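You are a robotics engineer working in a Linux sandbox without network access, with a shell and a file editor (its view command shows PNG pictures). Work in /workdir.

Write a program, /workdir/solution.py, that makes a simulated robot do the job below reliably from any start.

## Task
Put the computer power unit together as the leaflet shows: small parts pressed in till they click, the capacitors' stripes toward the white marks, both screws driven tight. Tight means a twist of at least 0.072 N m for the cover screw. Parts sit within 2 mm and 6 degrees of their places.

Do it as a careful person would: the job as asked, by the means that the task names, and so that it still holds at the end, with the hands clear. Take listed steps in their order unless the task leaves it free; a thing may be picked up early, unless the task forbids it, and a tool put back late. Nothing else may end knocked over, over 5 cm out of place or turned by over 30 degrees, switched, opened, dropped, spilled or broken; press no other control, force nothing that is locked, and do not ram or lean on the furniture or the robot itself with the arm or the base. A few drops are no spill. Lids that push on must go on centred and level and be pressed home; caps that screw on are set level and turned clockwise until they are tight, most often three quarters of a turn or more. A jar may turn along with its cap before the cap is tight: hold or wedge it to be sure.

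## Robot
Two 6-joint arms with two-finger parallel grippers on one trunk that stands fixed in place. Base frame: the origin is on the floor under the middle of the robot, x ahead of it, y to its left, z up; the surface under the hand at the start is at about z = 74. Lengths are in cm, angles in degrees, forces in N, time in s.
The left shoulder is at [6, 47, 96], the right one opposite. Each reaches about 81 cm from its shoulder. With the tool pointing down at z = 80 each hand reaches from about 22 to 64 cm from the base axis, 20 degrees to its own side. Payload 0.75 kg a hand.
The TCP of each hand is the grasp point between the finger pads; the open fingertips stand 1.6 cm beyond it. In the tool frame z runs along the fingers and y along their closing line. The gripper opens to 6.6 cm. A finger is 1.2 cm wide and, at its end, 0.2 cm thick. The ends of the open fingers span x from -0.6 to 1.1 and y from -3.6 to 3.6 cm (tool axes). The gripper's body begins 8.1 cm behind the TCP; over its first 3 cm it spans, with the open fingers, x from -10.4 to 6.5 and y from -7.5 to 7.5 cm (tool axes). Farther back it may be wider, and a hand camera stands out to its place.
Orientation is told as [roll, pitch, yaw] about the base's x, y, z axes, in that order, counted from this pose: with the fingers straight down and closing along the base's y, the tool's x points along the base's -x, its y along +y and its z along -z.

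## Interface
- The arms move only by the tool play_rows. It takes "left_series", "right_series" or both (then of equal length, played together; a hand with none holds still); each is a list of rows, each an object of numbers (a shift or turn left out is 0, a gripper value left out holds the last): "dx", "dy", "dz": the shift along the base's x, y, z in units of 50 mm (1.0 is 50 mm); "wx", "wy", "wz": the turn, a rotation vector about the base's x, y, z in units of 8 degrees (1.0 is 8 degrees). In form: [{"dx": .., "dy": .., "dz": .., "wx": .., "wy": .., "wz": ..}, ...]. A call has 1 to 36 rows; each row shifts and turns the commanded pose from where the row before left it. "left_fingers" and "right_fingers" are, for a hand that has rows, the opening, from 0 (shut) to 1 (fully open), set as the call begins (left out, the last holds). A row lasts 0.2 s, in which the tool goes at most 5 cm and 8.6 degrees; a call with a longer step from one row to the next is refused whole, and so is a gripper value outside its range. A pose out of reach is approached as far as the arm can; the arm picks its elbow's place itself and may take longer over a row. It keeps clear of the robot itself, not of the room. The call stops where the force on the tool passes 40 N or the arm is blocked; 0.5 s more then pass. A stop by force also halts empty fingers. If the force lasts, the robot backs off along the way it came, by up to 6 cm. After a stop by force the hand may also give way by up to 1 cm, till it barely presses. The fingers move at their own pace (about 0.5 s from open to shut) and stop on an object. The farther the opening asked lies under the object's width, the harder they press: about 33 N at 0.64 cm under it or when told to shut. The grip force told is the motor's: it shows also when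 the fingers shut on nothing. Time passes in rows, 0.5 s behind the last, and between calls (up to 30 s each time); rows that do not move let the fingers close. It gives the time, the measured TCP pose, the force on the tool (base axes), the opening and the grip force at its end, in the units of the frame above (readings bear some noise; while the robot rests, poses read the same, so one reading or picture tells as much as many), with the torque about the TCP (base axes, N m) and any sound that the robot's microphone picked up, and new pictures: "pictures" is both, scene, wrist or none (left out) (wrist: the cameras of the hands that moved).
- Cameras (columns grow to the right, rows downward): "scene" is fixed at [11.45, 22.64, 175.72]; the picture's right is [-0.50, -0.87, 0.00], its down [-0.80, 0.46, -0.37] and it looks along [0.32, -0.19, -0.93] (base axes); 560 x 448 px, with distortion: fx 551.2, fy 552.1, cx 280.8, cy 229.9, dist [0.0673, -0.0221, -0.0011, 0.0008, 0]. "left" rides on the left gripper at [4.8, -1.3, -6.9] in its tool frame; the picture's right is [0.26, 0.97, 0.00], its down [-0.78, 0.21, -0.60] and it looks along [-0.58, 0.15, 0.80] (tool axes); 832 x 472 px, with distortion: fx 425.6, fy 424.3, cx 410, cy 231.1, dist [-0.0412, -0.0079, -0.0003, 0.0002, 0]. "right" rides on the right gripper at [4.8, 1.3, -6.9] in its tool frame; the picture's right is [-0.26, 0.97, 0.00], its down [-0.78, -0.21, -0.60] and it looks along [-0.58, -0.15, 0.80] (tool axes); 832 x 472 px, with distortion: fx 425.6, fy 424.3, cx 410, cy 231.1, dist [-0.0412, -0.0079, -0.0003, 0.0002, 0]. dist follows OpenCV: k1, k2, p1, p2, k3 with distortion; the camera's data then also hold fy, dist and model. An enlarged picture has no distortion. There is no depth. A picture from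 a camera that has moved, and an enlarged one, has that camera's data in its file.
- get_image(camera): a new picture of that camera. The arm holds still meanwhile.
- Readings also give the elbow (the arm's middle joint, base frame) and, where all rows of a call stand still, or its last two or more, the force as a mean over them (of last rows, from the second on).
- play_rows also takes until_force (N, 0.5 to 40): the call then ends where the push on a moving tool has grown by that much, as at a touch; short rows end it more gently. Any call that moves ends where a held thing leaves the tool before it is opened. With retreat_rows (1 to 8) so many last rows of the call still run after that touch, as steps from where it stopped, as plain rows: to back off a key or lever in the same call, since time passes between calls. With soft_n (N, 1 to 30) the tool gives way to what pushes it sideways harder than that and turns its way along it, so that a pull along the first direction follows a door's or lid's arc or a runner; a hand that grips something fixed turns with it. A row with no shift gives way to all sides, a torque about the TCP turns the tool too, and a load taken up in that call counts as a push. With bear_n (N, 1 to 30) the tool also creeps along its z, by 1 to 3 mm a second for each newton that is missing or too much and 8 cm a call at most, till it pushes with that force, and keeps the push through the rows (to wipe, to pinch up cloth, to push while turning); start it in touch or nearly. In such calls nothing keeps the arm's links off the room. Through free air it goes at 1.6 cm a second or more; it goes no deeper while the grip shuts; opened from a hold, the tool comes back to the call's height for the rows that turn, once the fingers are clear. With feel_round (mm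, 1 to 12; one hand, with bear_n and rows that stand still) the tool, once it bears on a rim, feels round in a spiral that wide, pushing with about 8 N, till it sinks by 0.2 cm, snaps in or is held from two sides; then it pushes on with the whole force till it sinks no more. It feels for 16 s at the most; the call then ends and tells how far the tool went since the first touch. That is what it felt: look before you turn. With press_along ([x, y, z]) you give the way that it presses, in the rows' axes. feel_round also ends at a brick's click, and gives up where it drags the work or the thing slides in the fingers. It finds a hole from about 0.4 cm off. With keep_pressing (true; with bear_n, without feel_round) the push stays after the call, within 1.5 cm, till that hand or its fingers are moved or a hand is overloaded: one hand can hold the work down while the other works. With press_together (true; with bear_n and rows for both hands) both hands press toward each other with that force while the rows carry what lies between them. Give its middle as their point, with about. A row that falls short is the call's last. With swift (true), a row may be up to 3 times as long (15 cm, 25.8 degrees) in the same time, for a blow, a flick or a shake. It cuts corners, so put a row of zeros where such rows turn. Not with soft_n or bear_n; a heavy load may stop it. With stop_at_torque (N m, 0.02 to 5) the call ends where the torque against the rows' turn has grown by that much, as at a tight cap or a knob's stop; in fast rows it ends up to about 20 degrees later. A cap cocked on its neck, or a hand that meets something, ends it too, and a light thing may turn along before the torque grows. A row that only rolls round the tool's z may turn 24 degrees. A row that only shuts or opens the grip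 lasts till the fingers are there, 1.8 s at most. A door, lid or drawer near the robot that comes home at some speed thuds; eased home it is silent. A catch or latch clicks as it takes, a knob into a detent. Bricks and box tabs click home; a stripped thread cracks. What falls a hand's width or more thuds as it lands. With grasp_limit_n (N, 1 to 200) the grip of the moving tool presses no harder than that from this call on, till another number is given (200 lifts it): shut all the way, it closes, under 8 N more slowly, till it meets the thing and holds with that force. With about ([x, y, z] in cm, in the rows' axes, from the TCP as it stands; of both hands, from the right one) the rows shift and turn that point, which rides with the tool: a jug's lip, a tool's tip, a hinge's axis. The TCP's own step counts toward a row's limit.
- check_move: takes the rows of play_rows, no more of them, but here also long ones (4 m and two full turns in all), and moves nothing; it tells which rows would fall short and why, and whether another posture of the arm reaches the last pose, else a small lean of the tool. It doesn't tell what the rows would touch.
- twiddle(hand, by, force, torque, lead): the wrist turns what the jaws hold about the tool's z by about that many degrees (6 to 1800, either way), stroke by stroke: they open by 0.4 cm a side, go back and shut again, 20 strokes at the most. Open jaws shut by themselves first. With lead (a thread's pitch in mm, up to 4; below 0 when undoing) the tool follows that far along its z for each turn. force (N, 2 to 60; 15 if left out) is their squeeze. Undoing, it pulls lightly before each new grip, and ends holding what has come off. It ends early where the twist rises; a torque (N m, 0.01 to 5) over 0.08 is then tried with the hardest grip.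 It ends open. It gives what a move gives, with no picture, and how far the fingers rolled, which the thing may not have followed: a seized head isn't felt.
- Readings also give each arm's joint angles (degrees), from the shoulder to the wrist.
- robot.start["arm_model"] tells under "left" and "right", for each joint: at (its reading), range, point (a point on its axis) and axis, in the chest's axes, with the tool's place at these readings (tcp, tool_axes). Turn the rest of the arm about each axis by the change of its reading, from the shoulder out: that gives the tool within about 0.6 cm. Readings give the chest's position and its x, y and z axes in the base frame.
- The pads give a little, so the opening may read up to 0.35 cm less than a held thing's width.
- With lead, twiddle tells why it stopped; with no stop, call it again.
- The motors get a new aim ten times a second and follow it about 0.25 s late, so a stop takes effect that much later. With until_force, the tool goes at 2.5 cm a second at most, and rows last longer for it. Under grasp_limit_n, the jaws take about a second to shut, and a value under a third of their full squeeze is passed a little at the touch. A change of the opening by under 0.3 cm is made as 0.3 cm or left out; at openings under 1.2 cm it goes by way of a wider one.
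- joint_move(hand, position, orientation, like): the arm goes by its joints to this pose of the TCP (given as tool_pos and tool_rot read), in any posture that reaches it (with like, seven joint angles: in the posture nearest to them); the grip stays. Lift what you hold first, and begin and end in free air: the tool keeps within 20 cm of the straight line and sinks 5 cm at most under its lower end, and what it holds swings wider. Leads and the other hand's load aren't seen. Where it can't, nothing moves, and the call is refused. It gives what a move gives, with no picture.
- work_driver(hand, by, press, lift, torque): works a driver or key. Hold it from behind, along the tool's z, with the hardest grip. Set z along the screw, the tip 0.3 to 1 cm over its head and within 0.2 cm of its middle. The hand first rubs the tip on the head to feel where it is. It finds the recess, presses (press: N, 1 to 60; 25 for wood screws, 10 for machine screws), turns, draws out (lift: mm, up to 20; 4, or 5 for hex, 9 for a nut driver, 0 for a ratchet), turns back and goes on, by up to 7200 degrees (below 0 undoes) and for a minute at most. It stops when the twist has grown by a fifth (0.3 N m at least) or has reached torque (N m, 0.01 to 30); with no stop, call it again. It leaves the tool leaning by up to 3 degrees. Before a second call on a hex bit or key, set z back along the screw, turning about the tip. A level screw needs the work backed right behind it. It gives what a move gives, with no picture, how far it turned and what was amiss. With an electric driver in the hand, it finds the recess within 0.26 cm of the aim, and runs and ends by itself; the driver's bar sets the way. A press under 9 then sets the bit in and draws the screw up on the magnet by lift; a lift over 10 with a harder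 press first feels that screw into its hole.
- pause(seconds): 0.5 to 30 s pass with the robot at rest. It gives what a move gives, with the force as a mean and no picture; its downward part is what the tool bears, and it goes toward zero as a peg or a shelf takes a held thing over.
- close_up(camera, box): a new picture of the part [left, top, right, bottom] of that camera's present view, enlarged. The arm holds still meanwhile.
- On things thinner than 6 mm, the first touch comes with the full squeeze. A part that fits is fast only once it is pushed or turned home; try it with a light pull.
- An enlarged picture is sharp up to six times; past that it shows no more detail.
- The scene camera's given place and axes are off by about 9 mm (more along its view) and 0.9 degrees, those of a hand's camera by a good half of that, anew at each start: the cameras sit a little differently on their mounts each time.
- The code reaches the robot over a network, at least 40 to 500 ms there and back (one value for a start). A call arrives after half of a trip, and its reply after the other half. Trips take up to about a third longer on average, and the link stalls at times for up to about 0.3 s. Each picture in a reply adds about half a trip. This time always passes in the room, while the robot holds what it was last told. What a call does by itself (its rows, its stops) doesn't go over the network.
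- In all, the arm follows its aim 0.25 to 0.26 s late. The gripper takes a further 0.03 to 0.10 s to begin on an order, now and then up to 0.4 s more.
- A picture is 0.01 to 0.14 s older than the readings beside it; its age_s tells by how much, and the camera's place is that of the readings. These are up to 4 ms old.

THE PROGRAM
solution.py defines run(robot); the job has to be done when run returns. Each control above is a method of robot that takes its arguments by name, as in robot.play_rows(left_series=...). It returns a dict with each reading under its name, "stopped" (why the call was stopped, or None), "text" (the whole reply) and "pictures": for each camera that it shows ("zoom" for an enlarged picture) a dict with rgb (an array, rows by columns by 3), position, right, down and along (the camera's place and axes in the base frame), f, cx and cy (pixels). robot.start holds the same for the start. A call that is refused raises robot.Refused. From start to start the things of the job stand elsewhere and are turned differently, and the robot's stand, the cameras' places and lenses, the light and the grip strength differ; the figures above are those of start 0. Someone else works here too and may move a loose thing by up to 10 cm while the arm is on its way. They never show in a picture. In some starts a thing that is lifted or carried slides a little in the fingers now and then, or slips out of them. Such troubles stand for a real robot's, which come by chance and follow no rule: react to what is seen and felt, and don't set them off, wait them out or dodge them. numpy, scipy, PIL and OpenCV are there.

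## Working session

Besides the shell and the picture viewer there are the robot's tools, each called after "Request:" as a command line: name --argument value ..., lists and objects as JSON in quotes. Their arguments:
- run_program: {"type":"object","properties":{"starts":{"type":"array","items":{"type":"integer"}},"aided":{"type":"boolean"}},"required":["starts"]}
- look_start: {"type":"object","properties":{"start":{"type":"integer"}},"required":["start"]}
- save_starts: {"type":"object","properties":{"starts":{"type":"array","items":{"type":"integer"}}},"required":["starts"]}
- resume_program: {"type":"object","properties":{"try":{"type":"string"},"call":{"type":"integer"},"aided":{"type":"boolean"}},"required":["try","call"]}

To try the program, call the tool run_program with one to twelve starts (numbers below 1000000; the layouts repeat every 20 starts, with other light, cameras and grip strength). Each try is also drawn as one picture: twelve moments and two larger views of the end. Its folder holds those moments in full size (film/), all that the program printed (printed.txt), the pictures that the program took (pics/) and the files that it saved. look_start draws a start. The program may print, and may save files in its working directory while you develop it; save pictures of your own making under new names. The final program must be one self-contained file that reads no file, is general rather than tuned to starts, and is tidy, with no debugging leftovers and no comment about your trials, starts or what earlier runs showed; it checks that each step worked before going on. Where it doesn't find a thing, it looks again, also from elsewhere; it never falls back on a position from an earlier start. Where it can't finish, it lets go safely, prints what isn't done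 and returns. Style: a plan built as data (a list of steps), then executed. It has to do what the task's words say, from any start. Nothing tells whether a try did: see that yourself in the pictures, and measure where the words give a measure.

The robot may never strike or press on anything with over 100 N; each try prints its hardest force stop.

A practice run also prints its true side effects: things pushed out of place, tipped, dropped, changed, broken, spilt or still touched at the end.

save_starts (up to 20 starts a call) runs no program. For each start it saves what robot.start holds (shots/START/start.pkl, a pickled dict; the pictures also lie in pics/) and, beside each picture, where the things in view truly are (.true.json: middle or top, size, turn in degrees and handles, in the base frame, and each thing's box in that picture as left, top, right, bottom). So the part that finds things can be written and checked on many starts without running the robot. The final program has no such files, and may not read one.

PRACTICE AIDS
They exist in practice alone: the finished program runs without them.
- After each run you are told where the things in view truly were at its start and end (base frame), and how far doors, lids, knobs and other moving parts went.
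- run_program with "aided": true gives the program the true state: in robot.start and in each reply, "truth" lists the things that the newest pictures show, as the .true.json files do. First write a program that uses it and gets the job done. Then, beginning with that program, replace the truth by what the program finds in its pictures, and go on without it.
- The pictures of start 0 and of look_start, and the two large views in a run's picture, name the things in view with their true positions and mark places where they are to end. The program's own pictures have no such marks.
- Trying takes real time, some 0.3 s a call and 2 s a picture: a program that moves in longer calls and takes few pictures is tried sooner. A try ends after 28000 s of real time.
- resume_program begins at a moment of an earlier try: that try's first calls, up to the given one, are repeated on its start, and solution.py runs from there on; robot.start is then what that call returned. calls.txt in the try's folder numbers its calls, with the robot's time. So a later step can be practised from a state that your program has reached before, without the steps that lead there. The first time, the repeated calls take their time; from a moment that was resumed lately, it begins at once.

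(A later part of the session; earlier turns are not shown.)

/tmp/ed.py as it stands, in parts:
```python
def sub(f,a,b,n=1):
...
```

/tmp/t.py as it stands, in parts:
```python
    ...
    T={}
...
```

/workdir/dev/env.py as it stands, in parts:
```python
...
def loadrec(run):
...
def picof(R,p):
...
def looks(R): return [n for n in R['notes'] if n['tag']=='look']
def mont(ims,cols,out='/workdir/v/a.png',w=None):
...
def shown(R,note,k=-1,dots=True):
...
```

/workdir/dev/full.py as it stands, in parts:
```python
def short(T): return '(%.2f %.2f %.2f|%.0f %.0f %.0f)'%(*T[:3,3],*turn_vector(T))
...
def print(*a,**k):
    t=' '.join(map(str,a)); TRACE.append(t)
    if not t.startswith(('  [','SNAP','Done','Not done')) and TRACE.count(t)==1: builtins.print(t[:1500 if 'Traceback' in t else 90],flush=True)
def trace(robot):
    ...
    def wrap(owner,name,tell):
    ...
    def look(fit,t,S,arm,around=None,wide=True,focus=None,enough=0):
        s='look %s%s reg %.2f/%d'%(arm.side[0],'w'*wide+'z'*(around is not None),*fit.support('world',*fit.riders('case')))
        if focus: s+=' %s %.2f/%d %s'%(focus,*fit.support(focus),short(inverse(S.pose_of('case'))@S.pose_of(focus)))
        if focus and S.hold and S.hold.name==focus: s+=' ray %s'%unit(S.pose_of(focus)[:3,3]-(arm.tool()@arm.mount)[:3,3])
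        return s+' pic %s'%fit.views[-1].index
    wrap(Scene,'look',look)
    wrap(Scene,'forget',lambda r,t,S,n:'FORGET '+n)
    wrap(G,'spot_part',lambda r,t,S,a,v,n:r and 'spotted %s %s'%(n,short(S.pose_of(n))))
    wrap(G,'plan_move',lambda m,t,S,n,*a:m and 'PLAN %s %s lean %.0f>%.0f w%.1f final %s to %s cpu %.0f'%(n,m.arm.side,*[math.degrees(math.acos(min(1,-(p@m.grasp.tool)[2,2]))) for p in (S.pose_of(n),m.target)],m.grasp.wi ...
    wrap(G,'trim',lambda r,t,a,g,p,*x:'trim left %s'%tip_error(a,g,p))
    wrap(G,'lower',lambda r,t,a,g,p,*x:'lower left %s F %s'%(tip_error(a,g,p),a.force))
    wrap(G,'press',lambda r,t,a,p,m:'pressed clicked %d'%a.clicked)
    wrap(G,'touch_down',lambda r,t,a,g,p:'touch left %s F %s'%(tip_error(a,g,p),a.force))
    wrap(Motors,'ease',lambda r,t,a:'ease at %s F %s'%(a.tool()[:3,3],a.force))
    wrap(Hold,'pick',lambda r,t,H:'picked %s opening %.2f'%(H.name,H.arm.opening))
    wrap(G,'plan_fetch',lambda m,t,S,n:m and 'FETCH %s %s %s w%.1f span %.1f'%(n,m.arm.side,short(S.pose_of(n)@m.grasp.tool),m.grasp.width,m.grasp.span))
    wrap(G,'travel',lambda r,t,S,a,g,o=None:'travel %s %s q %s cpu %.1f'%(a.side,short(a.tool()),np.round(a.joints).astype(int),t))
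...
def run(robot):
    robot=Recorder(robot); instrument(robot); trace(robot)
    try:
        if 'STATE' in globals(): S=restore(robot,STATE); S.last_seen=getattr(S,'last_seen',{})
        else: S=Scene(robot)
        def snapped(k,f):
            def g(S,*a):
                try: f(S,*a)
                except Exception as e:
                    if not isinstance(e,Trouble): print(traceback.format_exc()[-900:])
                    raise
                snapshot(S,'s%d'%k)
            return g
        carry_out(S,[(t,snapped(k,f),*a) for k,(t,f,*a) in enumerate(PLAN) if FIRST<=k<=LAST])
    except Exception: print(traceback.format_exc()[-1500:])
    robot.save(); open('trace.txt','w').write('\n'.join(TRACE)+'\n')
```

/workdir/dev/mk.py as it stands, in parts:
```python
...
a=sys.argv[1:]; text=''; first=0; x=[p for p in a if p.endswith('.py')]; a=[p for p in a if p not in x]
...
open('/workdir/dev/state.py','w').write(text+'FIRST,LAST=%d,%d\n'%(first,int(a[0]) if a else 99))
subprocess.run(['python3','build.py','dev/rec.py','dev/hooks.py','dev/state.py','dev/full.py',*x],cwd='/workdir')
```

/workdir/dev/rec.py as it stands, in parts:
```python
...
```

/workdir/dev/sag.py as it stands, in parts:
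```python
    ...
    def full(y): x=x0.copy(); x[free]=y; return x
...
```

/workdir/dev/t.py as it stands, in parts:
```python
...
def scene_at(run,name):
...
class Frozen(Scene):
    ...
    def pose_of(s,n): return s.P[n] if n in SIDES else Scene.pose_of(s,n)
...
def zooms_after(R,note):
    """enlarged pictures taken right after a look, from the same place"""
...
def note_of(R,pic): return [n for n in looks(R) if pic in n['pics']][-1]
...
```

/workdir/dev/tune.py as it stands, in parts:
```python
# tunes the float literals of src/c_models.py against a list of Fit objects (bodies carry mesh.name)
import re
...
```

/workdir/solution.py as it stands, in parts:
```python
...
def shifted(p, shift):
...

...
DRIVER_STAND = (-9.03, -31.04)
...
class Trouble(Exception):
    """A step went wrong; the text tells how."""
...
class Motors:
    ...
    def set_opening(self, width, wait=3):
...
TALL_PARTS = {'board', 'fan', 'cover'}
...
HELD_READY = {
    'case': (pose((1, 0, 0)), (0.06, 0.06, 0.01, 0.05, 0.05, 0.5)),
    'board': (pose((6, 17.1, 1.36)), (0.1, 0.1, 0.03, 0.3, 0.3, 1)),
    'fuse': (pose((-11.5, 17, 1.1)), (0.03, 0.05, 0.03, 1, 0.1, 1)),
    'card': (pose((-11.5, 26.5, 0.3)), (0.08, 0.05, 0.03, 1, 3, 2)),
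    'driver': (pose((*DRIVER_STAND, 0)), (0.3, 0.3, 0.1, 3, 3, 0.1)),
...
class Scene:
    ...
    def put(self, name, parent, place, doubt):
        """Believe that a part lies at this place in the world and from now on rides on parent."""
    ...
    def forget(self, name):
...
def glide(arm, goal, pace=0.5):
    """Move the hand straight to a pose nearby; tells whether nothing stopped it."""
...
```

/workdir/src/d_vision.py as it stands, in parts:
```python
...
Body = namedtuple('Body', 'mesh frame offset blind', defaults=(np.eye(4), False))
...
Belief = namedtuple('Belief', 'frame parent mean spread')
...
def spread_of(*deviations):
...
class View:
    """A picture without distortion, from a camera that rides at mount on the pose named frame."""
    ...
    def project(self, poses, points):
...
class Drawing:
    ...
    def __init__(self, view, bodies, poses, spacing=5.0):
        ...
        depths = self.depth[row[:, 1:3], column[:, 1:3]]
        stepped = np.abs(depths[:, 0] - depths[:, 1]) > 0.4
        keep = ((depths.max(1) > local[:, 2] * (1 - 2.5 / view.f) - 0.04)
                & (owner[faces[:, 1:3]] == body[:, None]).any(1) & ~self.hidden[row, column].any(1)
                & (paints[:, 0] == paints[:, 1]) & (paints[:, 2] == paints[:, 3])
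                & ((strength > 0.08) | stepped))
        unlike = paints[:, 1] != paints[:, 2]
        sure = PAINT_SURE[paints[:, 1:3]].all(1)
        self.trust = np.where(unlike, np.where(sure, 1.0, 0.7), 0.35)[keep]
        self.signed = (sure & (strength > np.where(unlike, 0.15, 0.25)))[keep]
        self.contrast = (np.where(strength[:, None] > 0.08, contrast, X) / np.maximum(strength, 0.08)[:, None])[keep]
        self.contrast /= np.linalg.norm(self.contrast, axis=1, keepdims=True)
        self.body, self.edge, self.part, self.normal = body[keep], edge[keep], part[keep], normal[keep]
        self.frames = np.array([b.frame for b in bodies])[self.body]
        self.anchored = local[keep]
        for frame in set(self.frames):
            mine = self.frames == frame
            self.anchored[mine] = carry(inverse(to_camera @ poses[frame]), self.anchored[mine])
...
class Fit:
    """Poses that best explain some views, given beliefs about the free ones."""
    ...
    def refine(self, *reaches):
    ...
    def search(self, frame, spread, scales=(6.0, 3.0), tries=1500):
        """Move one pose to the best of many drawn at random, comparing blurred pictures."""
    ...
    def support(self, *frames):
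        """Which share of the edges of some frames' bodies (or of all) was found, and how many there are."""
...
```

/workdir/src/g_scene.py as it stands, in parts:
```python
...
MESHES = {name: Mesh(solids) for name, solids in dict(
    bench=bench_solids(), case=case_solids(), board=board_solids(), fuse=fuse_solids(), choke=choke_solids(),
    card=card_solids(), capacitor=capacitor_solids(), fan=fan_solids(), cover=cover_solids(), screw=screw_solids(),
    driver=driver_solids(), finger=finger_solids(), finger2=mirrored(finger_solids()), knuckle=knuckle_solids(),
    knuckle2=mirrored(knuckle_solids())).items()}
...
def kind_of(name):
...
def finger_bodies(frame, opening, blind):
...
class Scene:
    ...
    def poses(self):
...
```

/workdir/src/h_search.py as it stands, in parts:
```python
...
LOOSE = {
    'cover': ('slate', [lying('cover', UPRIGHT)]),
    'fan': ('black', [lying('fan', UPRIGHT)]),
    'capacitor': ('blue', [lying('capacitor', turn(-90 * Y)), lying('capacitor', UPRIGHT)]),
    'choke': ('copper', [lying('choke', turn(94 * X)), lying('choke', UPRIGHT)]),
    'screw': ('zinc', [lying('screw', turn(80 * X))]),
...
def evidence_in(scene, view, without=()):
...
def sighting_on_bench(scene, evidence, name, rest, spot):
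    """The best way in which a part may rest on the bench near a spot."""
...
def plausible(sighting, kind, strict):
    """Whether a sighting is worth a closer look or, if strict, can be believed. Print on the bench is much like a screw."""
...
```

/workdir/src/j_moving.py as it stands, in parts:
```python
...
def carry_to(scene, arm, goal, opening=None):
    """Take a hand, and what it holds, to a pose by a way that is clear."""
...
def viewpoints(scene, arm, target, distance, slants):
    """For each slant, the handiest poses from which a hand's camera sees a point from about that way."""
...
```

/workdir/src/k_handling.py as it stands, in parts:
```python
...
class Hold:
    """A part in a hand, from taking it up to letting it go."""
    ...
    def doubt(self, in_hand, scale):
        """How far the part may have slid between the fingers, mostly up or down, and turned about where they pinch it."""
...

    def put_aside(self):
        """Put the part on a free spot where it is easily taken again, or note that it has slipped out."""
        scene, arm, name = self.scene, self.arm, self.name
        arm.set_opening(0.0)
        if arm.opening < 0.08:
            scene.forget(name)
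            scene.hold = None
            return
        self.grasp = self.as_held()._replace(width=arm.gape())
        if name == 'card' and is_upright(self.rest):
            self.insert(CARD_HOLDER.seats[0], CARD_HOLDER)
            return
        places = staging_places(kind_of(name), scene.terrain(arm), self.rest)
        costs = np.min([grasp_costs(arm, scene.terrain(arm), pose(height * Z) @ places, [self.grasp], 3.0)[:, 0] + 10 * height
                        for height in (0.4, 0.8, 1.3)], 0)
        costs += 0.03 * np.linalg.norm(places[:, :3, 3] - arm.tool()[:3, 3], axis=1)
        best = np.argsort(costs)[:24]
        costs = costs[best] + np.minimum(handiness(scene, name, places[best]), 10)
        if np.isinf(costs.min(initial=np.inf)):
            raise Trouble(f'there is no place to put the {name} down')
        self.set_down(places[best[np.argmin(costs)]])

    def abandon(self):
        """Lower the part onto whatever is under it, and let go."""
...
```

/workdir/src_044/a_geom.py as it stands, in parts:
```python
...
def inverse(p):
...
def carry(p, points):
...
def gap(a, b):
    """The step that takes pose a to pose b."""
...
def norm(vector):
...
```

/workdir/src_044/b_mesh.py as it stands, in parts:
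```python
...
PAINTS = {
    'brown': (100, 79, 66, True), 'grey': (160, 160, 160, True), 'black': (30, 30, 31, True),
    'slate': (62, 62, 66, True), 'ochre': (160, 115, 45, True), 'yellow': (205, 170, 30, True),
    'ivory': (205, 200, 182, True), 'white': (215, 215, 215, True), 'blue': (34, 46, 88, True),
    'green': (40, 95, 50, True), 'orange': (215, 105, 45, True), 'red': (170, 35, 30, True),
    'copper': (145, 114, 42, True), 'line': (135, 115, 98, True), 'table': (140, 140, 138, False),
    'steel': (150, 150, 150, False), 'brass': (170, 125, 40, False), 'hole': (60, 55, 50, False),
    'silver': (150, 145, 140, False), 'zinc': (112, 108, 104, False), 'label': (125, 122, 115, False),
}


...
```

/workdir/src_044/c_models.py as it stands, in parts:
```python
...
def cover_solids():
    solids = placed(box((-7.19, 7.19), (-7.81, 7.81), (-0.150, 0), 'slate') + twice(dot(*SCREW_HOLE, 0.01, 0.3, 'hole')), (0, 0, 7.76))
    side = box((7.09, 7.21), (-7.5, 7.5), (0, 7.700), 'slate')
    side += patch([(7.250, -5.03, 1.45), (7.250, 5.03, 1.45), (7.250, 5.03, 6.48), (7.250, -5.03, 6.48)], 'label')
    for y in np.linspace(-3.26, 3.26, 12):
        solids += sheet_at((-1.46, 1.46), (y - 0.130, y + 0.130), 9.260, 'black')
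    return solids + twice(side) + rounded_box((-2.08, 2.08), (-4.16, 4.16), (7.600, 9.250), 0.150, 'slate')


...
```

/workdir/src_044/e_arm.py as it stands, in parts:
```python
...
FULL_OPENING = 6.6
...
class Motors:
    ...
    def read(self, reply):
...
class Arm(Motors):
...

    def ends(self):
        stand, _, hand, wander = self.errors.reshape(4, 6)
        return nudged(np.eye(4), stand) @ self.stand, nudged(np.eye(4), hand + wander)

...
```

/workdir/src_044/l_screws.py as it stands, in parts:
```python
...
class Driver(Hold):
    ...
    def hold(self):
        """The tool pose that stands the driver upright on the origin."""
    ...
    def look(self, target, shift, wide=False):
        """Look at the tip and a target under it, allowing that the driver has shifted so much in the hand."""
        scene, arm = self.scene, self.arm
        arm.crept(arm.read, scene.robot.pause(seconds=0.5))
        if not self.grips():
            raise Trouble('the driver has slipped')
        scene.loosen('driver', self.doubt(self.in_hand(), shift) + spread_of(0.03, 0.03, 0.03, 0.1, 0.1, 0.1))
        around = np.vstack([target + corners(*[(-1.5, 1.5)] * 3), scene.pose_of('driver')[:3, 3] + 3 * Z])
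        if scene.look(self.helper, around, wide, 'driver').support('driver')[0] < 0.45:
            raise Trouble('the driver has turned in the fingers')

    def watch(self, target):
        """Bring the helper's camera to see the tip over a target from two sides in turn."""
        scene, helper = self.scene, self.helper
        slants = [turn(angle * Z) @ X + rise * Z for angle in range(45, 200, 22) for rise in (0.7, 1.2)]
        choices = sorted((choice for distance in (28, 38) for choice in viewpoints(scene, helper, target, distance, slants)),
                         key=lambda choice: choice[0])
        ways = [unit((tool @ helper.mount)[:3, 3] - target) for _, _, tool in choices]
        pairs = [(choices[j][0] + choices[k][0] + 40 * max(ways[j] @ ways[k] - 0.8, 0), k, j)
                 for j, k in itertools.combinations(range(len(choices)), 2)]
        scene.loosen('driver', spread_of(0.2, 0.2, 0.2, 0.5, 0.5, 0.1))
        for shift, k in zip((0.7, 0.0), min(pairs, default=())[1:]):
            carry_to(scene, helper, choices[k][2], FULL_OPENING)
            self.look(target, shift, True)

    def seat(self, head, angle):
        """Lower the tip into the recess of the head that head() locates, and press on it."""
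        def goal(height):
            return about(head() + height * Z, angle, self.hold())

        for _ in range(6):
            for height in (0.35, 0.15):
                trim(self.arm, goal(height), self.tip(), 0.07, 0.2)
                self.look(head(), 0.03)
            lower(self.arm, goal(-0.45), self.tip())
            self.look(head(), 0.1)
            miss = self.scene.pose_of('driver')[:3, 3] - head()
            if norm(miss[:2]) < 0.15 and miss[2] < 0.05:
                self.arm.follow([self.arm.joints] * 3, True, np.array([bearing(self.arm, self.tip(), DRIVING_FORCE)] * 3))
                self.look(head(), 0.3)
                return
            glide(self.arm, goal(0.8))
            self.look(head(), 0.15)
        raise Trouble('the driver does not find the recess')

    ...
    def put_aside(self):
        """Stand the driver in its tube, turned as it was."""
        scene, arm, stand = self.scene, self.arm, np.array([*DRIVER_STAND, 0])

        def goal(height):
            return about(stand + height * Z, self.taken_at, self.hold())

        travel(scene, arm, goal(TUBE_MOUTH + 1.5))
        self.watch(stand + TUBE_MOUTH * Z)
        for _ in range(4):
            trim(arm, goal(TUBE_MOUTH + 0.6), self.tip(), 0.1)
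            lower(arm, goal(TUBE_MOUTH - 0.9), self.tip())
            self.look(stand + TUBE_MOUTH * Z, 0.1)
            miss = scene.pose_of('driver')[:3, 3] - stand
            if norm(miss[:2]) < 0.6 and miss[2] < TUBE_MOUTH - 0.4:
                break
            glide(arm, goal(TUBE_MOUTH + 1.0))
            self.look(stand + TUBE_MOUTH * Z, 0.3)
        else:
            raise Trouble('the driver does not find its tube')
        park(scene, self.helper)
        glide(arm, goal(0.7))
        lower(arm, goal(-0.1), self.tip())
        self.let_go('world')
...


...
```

```bash
cd /workdir && export OMP_NUM_THREADS=1 OPENBLAS_NUM_THREADS=1 && cat > /tmp/a3.py <<'EOF'
exec(open('/workdir/dev/t.py').read())
R=loadrec('044_start52')
n=note_of(R,360); m=note_of(R,354)
mont([shown(R,n,0),shown(R,n,1),shown(R,m,0),shown(R,note_of(R,336),0)],2,w=700)
EOF
rm -f v/a.png; python3 /tmp/a3.py; sed -n 700,722p runs/044_start52/trace.txt | cut -c1-170
```

```text
  [1524 t3204] look lz reg 0.87/72 pic 351
  [1526 t3208] trim left [-0.05  0.    0.   -0.04  0.03 -0.33]
  [1527 t3210] lower left [-0.02 -0.01 -0.17 -0.1  -0.06  0.58] F [-7.7  7.4  1.5]
  [1531 t3228] turned 2635
  [1532 t3228] look lz reg 0.86/79 pic 352
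  [1532 t3228] trim left [ 0.05  0.03 -0.16  0.22  0.   -0.02]
  [1533 t3231] lower left [-0.17  0.08 -0.24  0.33  0.13  0.09] F [-1.7  1.   1.4]
  [1538 t3251] turned 2800
SNAP s14 call 1538
Done: run the second screw down.
  [1541 t3263] travel right (-18.63 -32.23 29.15|-29 166 3) q [ 36 -23 117  -5  75  18] cpu 0.2
  [1543 t3263] look rwz reg 0.81/580 driver 0.62/286 (-9.87 -30.97 -0.06|0 2 0) pic 354
  [1544 t3270] travel right (-8.25 -30.96 20.13|33 123 -17) q [ 52   4 124 -65  63 119] cpu 0.1
  [1546 t3270] look rwz reg 0.00/0 driver 0.77/384 (-10.00 -30.90 -0.05|0 2 1) pic 356
  [1547 t3274] trim left [ 0.03  0.02 -0.34 -0.28  0.27 -0.14]
  [1548 t3274] look rz reg 0.00/0 driver 0.77/190 (-10.03 -30.88 -0.06|0 2 2) pic 357
  [1548 t3274] trim left [-0.05  0.06  0.   -0.35  0.12  0.27]
  [1554 t3285] trim left [-0.   -0.06  0.01  0.83 -0.76  0.06]
  [1557 t3290] look rz reg 0.00/0 driver 0.69/203 (-10.09 -31.12 2.82|-1 2 2) ray [ 0.3  -0.28 -0.91] pic 358
  [1557 t3290] picked driver opening 3.23
  [1557 t3290] stroke Stroke(cost=np.float64(5.017685861170359), first=np.int64(95), span=110)
  [1560 t3304] travel right (5.81 -6.53 26.85|-99 91 50) q [ 28  43  47  50  72 -76] cpu 0.1
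  [1582 t3330] twists from 95 F 0.0 [0.18 0.13 0.22 0.19 0.17 0.23 0.17 0.17 0.13 0.13 0.06 0.07 0.14 0.18 0.15 0.15 0.18 0.15 0.17 0.11 0.16 0.2 ]
```

View /workdir/v/a.png

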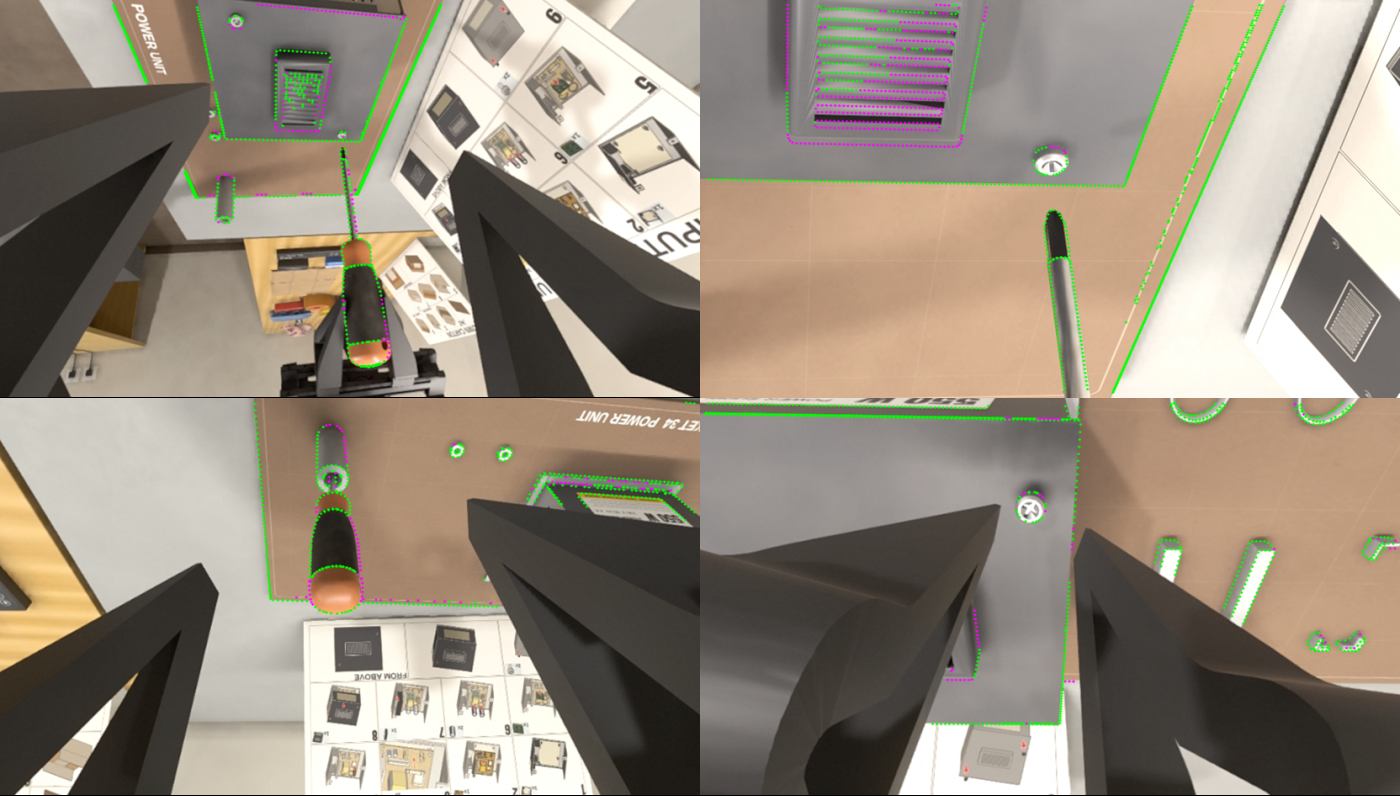

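```bash
cd /workdir && export OMP_NUM_THREADS=1 OPENBLAS_NUM_THREADS=1 && cat > /tmp/a4.py <<'EOF'
exec(open('/workdir/dev/t.py').read())
def prior_fit(R,n,arm_spread):
    side=n['side']; B=n['before']; views=[View(picof(R,i),side,n['mount'],finger_bodies(side,n['gape'],True)) for i in n['pics']]
    bodies=[Body(MESHES['bench'],'world')]+[Body(MESHES[kind_of(k)],k) for k in n['parents']]
    bel=[Belief(side,'world',B[side],arm_spread)]+[Belief(k,p,inverse(B[p])@B[k],spread_of(.04,.04,.03,.2,.2,.2) if k!='driver' else spread_of(.3,.3,.3,1,2,1)) for k,p in n['parents'].items()]
    return Fit(views,bodies,B,bel)
for run in sys.argv[1:]:
    R=loadrec(run)
    for n in [n for n in looks(R) if n['side']=='left' and n['parents'].get('driver')=='right' and len(n['pics'])==2][:6]:
        sp=spread_of(.3,.3,.3,.5,.5,.5); t=time.time()
        f=prior_fit(R,n,sp).search('left',sp,(8,4)).refine(10,6,4)
        s=n['support']; g=lambda k:'%.2f>%.2f/%d'%(s[k][0],*f.support(k))
        print(run[-2:],n['pics'][-1],'was',gap(n['before']['left'],n['poses']['left'])[:3],'now',gap(n['before']['left'],f.poses['left'])[:3],'cover',g('cover'),'world',g('world'),'%.1fs'%(time.time()-t))
EOF
python3 /tmp/a4.py 044_start52 044_start44 044_start47 044_start49 044_start54 043_start33
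```

```text
52 360 was [-0.02  0.04  0.01] now [-0.05  0.13 -0.04] cover 0.53>0.55/1056 world 0.87>0.86/680 1.0s
52 362 was [-0.    0.06 -0.02] now [-0.09 -0.26  0.13] cover 0.60>0.81/1167 world 0.78>0.84/312 0.9s
52 376 was [-0.05 -0.02  0.06] now [-0.21 -0.07  0.2 ] cover 0.56>0.55/994 world 0.86>0.87/688 0.9s
52 378 was [-0.02  0.04  0.01] now [-0.23 -0.4   0.36] cover 0.65>0.83/1081 world 0.78>0.76/336 1.0s
52 392 was [-0.05 -0.03  0.01] now [-0.2  -0.14  0.16] cover 0.56>0.56/966 world 0.85>0.87/711 1.0s
52 394 was [-0.04  0.02  0.03] now [-0.1   0.01 -0.01] cover 0.66>0.66/1177 world 0.78>0.78/327 1.0s
44 276 was [0.   0.09 0.03] now [0.01 0.19 0.07] cover 0.72>0.73/896 world 0.79>0.80/934 1.2s
44 278 was [-0.    0.03  0.03] now [-0.09  0.11 -0.01] cover 0.82>0.82/741 world 0.82>0.82/758 1.3s
44 288 was [-0.   -0.03  0.04] now [ 0.02 -0.09  0.14] cover 0.79>0.79/1191 world 0.86>0.87/777 1.0s
44 290 was [ 0.02 -0.01  0.02] now [0.11 0.02 0.05] cover 0.85>0.85/746 world 0.85>0.85/228 1.0s
44 296 was [-0.03  0.04  0.03] now [-0.08  0.14  0.1 ] cover 0.00>0.00/0 world 0.84>0.85/618 1.1s
44 298 was [-0.02 -0.05  0.  ] now [-0.1  -0.09  0.01] cover 0.80>0.81/110 world 0.83>0.83/442 1.1s
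47 295 was [0.03 0.02 0.06] now [0.06 0.05 0.14] cover 0.60>0.60/1195 world 0.82>0.82/1093 0.9s
47 297 was [-0.06  0.01  0.03] now [-0.1   0.03  0.04] cover 0.68>0.69/966 world 0.81>0.83/509 0.9s
47 303 was [0.02 0.08 0.04] now [0.01 0.18 0.05] cover 0.65>0.67/577 world 0.81>0.81/731 1.0s
47 305 was [-0.05  0.02  0.02] now [-0.17  0.05 -0.02] cover 0.79>0.78/795 world 0.79>0.80/776 1.2s
47 319 was [0.05 0.01 0.01] now [0.19 0.07 0.06] cover 0.61>0.62/101 world 0.76>0.76/445 1.1s
47 321 was [-0.05  0.03  0.01] now [-0.15  0.11  0.07] cover 0.88>0.88/60 world 0.77>0.79/586 1.0s
49 315 was [0.04 0.04 0.06] now [0.09 0.07 0.14] cover 0.61>0.60/1218 world 0.83>0.83/1118 1.0s
49 317 was [-0.05  0.01  0.04] now [-0.09  0.01  0.02] cover 0.71>0.71/1188 world 0.80>0.80/594 0.9s
49 323 was [-0.07  0.03  0.  ] now [-0.17  0.08  0.04] cover 0.85>0.85/96 world 0.73>0.75/575 0.9s
49 325 was [-0.05  0.03  0.03] now [-0.15  0.14  0.04] cover 0.00>0.00/0 world 0.80>0.81/570 1.0s
49 334 was [-0.01 -0.    0.04] now [-0.04  0.03  0.07] cover 0.68>0.68/979 world 0.85>0.85/715 1.0s
49 336 was [-0.06  0.03  0.  ] now [-0.12  0.05 -0.05] cover 0.81>0.81/1093 world 0.81>0.81/395 0.9s
54 311 was [ 0.02  0.04 -0.02] now [ 0.03 -0.11  0.26] cover 0.57>0.74/1198 world 0.83>0.85/955 0.9s
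54 313 was [ 0.01 -0.05  0.02] now [ 0.07 -0.17  0.2 ] cover 0.84>0.84/893 world 0.87>0.87/539 1.0s
54 323 was [0.   0.03 0.03] now [-0.1   0.1   0.21] cover 0.55>0.64/621 world 0.84>0.84/657 1.0s
54 325 was [-0.05  0.01  0.01] now [-0.23 -0.02 -0.  ] cover 0.81>0.82/758 world 0.81>0.81/748 1.2s
54 331 was [-0.03  0.02  0.03] now [-0.09  0.05  0.08] cover 0.00>0.00/0 world 0.86>0.86/596 1.0s
54 333 was [-0.04 -0.03 -0.01] now [-0.11 -0.08 -0.03] cover 0.84>0.85/86 world 0.67>0.67/538 1.0s
33 292 was [0.01 0.01 0.07] now [-0.02  0.01  0.2 ] cover 0.66>0.67/1195 world 0.87>0.87/955 1.0s
33 294 was [-0.03 -0.01  0.01] now [-0.07  0.01 -0.01] cover 0.82>0.82/866 world 0.87>0.88/524 0.9s
33 300 was [-0.    0.07  0.08] now [-0.08  0.16  0.17] cover 0.65>0.68/938 world 0.83>0.84/606 1.1s
33 302 was [-0.03  0.    0.02] now [-0.16 -0.01  0.01] cover 0.80>0.81/810 world 0.83>0.83/729 1.2s
33 312 was [-0.04 -0.   -0.03] now [-0.12 -0.01 -0.09] cover 0.83>0.84/179 world 0.82>0.83/649 0.9s
33 314 was [-0.03  0.03  0.03] now [-0.11  0.11  0.04] cover 0.00>0.00/0 world 0.85>0.86/604 1.1s
```

```bash
cd /workdir && export OMP_NUM_THREADS=1 OPENBLAS_NUM_THREADS=1 && cat > /tmp/e6.py <<'EOF'
exec(open('/workdir/dev/ed.py').read())
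sub('src/b_mesh.py',"'label': (125, 122, 115, False),\n","'label': (125, 122, 115, False),\n    'slit': (30, 30, 31, True),\n")
sub('src/c_models.py',"9.260, 'black')","9.26, 'slit')")
sub('src/d_vision.py',"""        self.trust = np.where(unlike, np.where(sure, 1.0, 0.7), 0.35)[keep]
""","""        alike = (paints == list(PAINTS).index('slit')).any(1)
        self.trust = np.select([alike, unlike & sure, unlike], [0.12, 1.0, 0.7], 0.35)[keep]
""")
EOF
python3 /tmp/e6.py; sed -i "s/'world',g('world')/'world',g('world'),'screw',g('screw 1'),g('screw 2')/" /tmp/a4.py; sed -i 's/sp=spread_of(.3,.3,.3,.5,.5,.5)/sp=spread_of(.2,.2,.2,.4,.4,.4)/' /tmp/a4.py; python3 /tmp/a4.py 044_start52 044_start47 044_start54
```

```text
52 360 was [-0.02  0.04  0.01] now [-0.04 -0.04  0.07] cover 0.53>0.74/527 world 0.87>0.86/676 screw 0.71>0.75/20 0.62>0.74/8 1.0s
52 362 was [-0.    0.06 -0.02] now [-0.09 -0.2   0.12] cover 0.60>0.80/518 world 0.78>0.84/316 screw 0.24>0.77/23 0.39>0.75/4 0.9s
52 376 was [-0.05 -0.02  0.06] now [-0.16 -0.33  0.14] cover 0.56>0.74/504 world 0.86>0.85/718 screw 0.68>0.75/20 0.67>0.79/8 0.9s
52 378 was [-0.02  0.04  0.01] now [-0.23 -0.3   0.36] cover 0.65>0.82/473 world 0.78>0.76/332 screw 0.27>0.76/23 0.34>0.83/4 0.8s
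52 392 was [-0.05 -0.03  0.01] now [-0.17 -0.5   0.13] cover 0.56>0.77/492 world 0.85>0.85/715 screw 0.63>0.74/21 0.73>0.61/8 0.7s
52 394 was [-0.04  0.02  0.03] now [-0.27 -0.31  0.46] cover 0.66>0.80/475 world 0.78>0.71/333 screw 0.31>0.68/23 0.32>0.84/4 0.8s
47 295 was [0.03 0.02 0.06] now [0.06 0.05 0.12] cover 0.60>0.69/524 world 0.82>0.83/1093 screw 0.77>0.76/21 0.81>0.84/6 0.9s
47 297 was [-0.06  0.01  0.03] now [-0.05  0.08  0.03] cover 0.68>0.77/529 world 0.81>0.83/509 screw 0.74>0.75/24 0.62>0.84/6 0.8s
47 303 was [0.02 0.08 0.04] now [0.06 0.14 0.01] cover 0.65>0.79/402 world 0.81>0.81/739 screw 0.63>0.78/6 0.75>0.75/24 1.0s
47 305 was [-0.05  0.02  0.02] now [-0.13  0.04 -0.03] cover 0.79>0.84/700 world 0.79>0.80/779 screw 0.85>0.84/10 0.83>0.83/21 1.1s
47 319 was [0.05 0.01 0.01] now [0.16 0.07 0.05] cover 0.61>0.62/99 world 0.76>0.76/444 screw 0.00>0.00/0 0.00>0.00/0 1.0s
47 321 was [-0.05  0.03  0.01] now [-0.14  0.1   0.07] cover 0.88>0.88/62 world 0.77>0.79/587 screw 0.00>0.00/0 0.00>0.00/0 0.9s
54 311 was [ 0.02  0.04 -0.02] now [ 0.03 -0.08  0.24] cover 0.57>0.70/554 world 0.83>0.85/951 screw 0.71>0.81/21 0.78>0.80/5 0.9s
54 313 was [ 0.01 -0.05  0.02] now [ 0.03 -0.15  0.17] cover 0.84>0.82/578 world 0.87>0.86/521 screw 0.78>0.79/22 0.00>0.00/0 0.9s
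54 323 was [0.   0.03 0.03] now [0.   0.07 0.07] cover 0.55>0.70/429 world 0.84>0.84/652 screw 0.89>0.80/4 0.76>0.78/24 1.1s
54 325 was [-0.05  0.01  0.01] now [-0.18 -0.02  0.  ] cover 0.81>0.88/691 world 0.81>0.81/744 screw 0.79>0.76/9 0.85>0.85/22 1.1s
54 331 was [-0.03  0.02  0.03] now [-0.08  0.05  0.07] cover 0.00>0.00/0 world 0.86>0.86/589 screw 0.00>0.00/0 0.00>0.00/0 0.9s
54 333 was [-0.04 -0.03 -0.01] now [-0.1  -0.07 -0.02] cover 0.84>0.85/86 world 0.67>0.67/548 screw 0.00>0.00/0 0.00>0.00/0 1.0s
```

```bash
cd /workdir && export OMP_NUM_THREADS=1 OPENBLAS_NUM_THREADS=1 && cat > /tmp/e7.py <<'EOF'
exec(open('/workdir/dev/ed.py').read())
f='src/l_screws.py'
sub(f,"""        if scene.look(self.helper, around, wide, 'driver').support('driver')[0] < 0.45:
""","""        share, count = scene.look(self.helper, around, wide, 'driver').support('driver')
        if share < 0.45 and count > 10:
""")
sub(f,"for distance in (28, 38) for choice","for distance in (28, 38, 48) for choice")
sub(f,"itertools.combinations(range(len(choices)), 2)]","itertools.combinations_with_replacement(range(len(choices)), 2)]")
sub(f,"""        choices = sorted((choice for distance in (28, 38, 48) for choice in viewpoints(scene, helper, target, distance, slants)),
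                         key=lambda choice: choice[0])
""","""        choices = sorted(((cost + penalty, tool) for distance, penalty in ((28, 0), (38, 0), (48, 6))
                          for cost, _, tool in viewpoints(scene, helper, target, distance, slants)), key=lambda choice: choice[0])
""")
sub(f,"for _, _, tool in choices]","for _, tool in choices]")
sub(f,"""            carry_to(scene, helper, choices[k][2], FULL_OPENING)
""","""            carry_to(scene, helper, choices[k][1], FULL_OPENING)
            helper.unsettle(0.2)
""")
sub(f,"if norm(miss[:2]) < 0.15 and miss[2] < 0.05:","if norm(miss[:2]) < 0.15 and -0.45 < miss[2] < 0.05:")
sub('src/e_arm.py',"""    def ends(self):""","""    def unsettle(self, slack):
        \"\"\"Allow that the hand is this much farther off than usual, as it is in a new kind of posture.\"\"\"
        self.doubt[18:, 18:] += spread_of(*[slack] * 3, *[1.5 * slack] * 3)

    def ends(self):""")
EOF
python3 /tmp/e7.py; cat > dev/reg.py <<'EOF'
"""regression: strict sightings on the recorded survey zooms"""
exec(open('/workdir/dev/t.py').read())
for run in sys.argv[1:]:
    R=loadrec(run); snap=[n for n in R['notes'] if n['tag']=='snap'][0]; final=scene_at(run,'s0'); out=[]
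    for n in [n for n in looks(R) if n['call']<snap['call']]:
        F=Frozen(n)
        for v in zooms_after(R,n):
            for name in final.beliefs:
                if name in F.beliefs or kind_of(name) not in LOOSE: continue
                mid=carry(final.pose_of(name),MESHES[kind_of(name)].middle); px=v.project(F.poses(),mid[None])[0]
                if np.abs(px/(v.width,v.height)-0.5).max()>0.2: continue
                E=evidence_in(F,v); b=max((sighting_on_bench(F,E,name,r,mid*(1,1,0)) for r in LOOSE[kind_of(name)][1]),key=merit)
                ok=plausible(b,kind_of(name),True); out.append('%s%s %.2f/%.2f'%(name[:3],'' if ok else '!',b.match,b.support))
                if ok: F.beliefs[name]=b.belief; F.P=dict(F.P)
    print(run[-2:],' '.join(out))
EOF
python3 dev/reg.py 044_start44 044_start45 044_start46 044_start47 044_start48 044_start49 044_start50 044_start51
```

```text
44 cap 0.77/0.87 cho 0.80/0.86 fan 0.90/0.77 cap 0.96/0.90 cov 0.91/0.82 scr 0.96/0.80
45 fan 0.95/0.92 cap 0.93/0.88 cap 0.85/0.90 cho 0.72/0.85 scr 0.79/0.81 cov 0.82/0.87 scr 0.95/0.83
46 fan 0.91/0.78 cap 0.87/0.88 cap 0.59/0.79 cho 0.80/0.84 scr 0.92/0.84 cap 0.82/0.84 cov 0.91/0.85
47 fan 0.88/0.90 cap 0.88/0.87 cap 0.90/0.89 cho 0.75/0.89 scr 0.79/0.86 cov 0.85/0.85 scr 0.89/0.81
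48 fan 0.87/0.88 cap 0.95/0.90 scr 0.92/0.87 cho! 0.74/0.63 cap 0.95/0.88 cho 0.76/0.85
49 fan 0.79/0.92 cap 0.89/0.91 cap 0.97/0.90 cho 0.74/0.89 cov 0.73/0.88 scr 0.81/0.84
50 fan 0.94/0.89 cap 0.89/0.91 cho 0.74/0.90 scr 0.92/0.86 cap 0.75/0.85 scr! 0.67/0.86 cov 0.89/0.83 scr! 0.92/0.84 scr 0.86/0.85
51 cap 0.95/0.92 cap! 0.92/0.63 cho 0.74/0.90 scr 0.89/0.83 fan 0.66/0.87 cap 0.92/0.92 cov 0.92/0.85 scr 0.90/0.86
```

```bash
cd /workdir && export OMP_NUM_THREADS=1 OPENBLAS_NUM_THREADS=1 && cat > /tmp/e8.py <<'EOF'
exec(open('/workdir/dev/ed.py').read())
f='src/k_handling.py'
sub(f,'''    def put_aside(self):
        """Put the part on a free spot where it is easily taken again, or note that it has slipped out."""
        scene, arm, name = self.scene, self.arm, self.name
        arm.set_opening(0.0)
        if arm.opening < 0.08:
            scene.forget(name)
            scene.hold = None
            return
''','''    def has_lost(self):
        """Whether the part has slipped out of the fingers."""
        self.arm.set_opening(0.0)
        if self.arm.opening < 0.08:
            self.scene.hold = None
        return self.scene.hold is None

    def put_aside(self):
        """Put the part on a free spot where it is easily taken again, or note that it has slipped out."""
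        scene, arm, name = self.scene, self.arm, self.name
        if self.has_lost():
            scene.forget(name)
            return
''')
f='src/l_screws.py'
sub(f,'''        """Stand the driver in its tube, turned as it was."""
        scene, arm, stand = self.scene, self.arm, np.array([*DRIVER_STAND, 0])
''','''        """Stand the driver in its tube, turned as it was. If it has slipped out, it is looked for there."""
        scene, arm, stand = self.scene, self.arm, np.array([*DRIVER_STAND, 0])
        if self.has_lost():
            scene.put('driver', 'world', self.rest, HELD_READY['driver'][1])
            return
''')
EOF
python3 /tmp/e8.py; cat > dev/drop.py <<'EOF'
DROPS={'board','fuse','choke','card','capacitor 1','fan','cover','screw 1'}
_pick=Hold.pick
def pick(H):
    _pick(H)
    if H.name in DROPS:
        DROPS.remove(H.name); a=H.arm; rnd=np.random.default_rng(int(abs(a.reply['time'])*100)); h=rnd.uniform(1.5,3.0)
        glide(a,shifted(a.tool(),(h-3)*Z)); a.set_opening(min(a.opening+0.8,6.6),3); glide(a,shifted(a.tool(),2*Z))
        print('  [drop] %s from %.1f'%(H.name,h)); raise Trouble('dropped the '+H.name)
Hold.pick=pick
_persist=persist
def persist(S,f,*a):
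    try: _persist(S,f,*a)
    except Trouble as t:
        if not a or a[0] in('board','cover'): raise
        print('SKIPPED',a[0],t)
        if S.hold: S.hold.abandon()
        if a[0] in TALL_PARTS: TALL_PARTS.remove(a[0])
PLAN=[(t,persist if f is _persist else f,*a) for t,f,*a in PLAN]
EOF
python3 - <<'EOF'
exec(open('/workdir/dev/ed.py').read())
sub('dev/full.py',"    wrap(G,'plan_move'","    wrap(G,'spot_fallen',lambda r,t,S,v,T,n:'fallen %s %s %s up %s cpu %.0f'%(n,r,r and short(S.pose_of(n)),r and S.pose_of(n)[:3,2],t))\n    wrap(G,'plan_move'")
sub('dev/full.py',"if not t.startswith(('  [','SNAP','Done','Not done'))","if not t.startswith(('  [','SNAP','Done','Not done','Setback: dropped'))")
sub('dev/full.py',"S.last_seen=getattr(S,'last_seen',{})","pass")
EOF
python3 dev/mk.py 11 dev/drop.py && python3 -m pyflakes solution.py 2>/dev/null | head; python3 -c "import ast;ast.parse(open('solution.py').read())"
```

```text
(no output)
```

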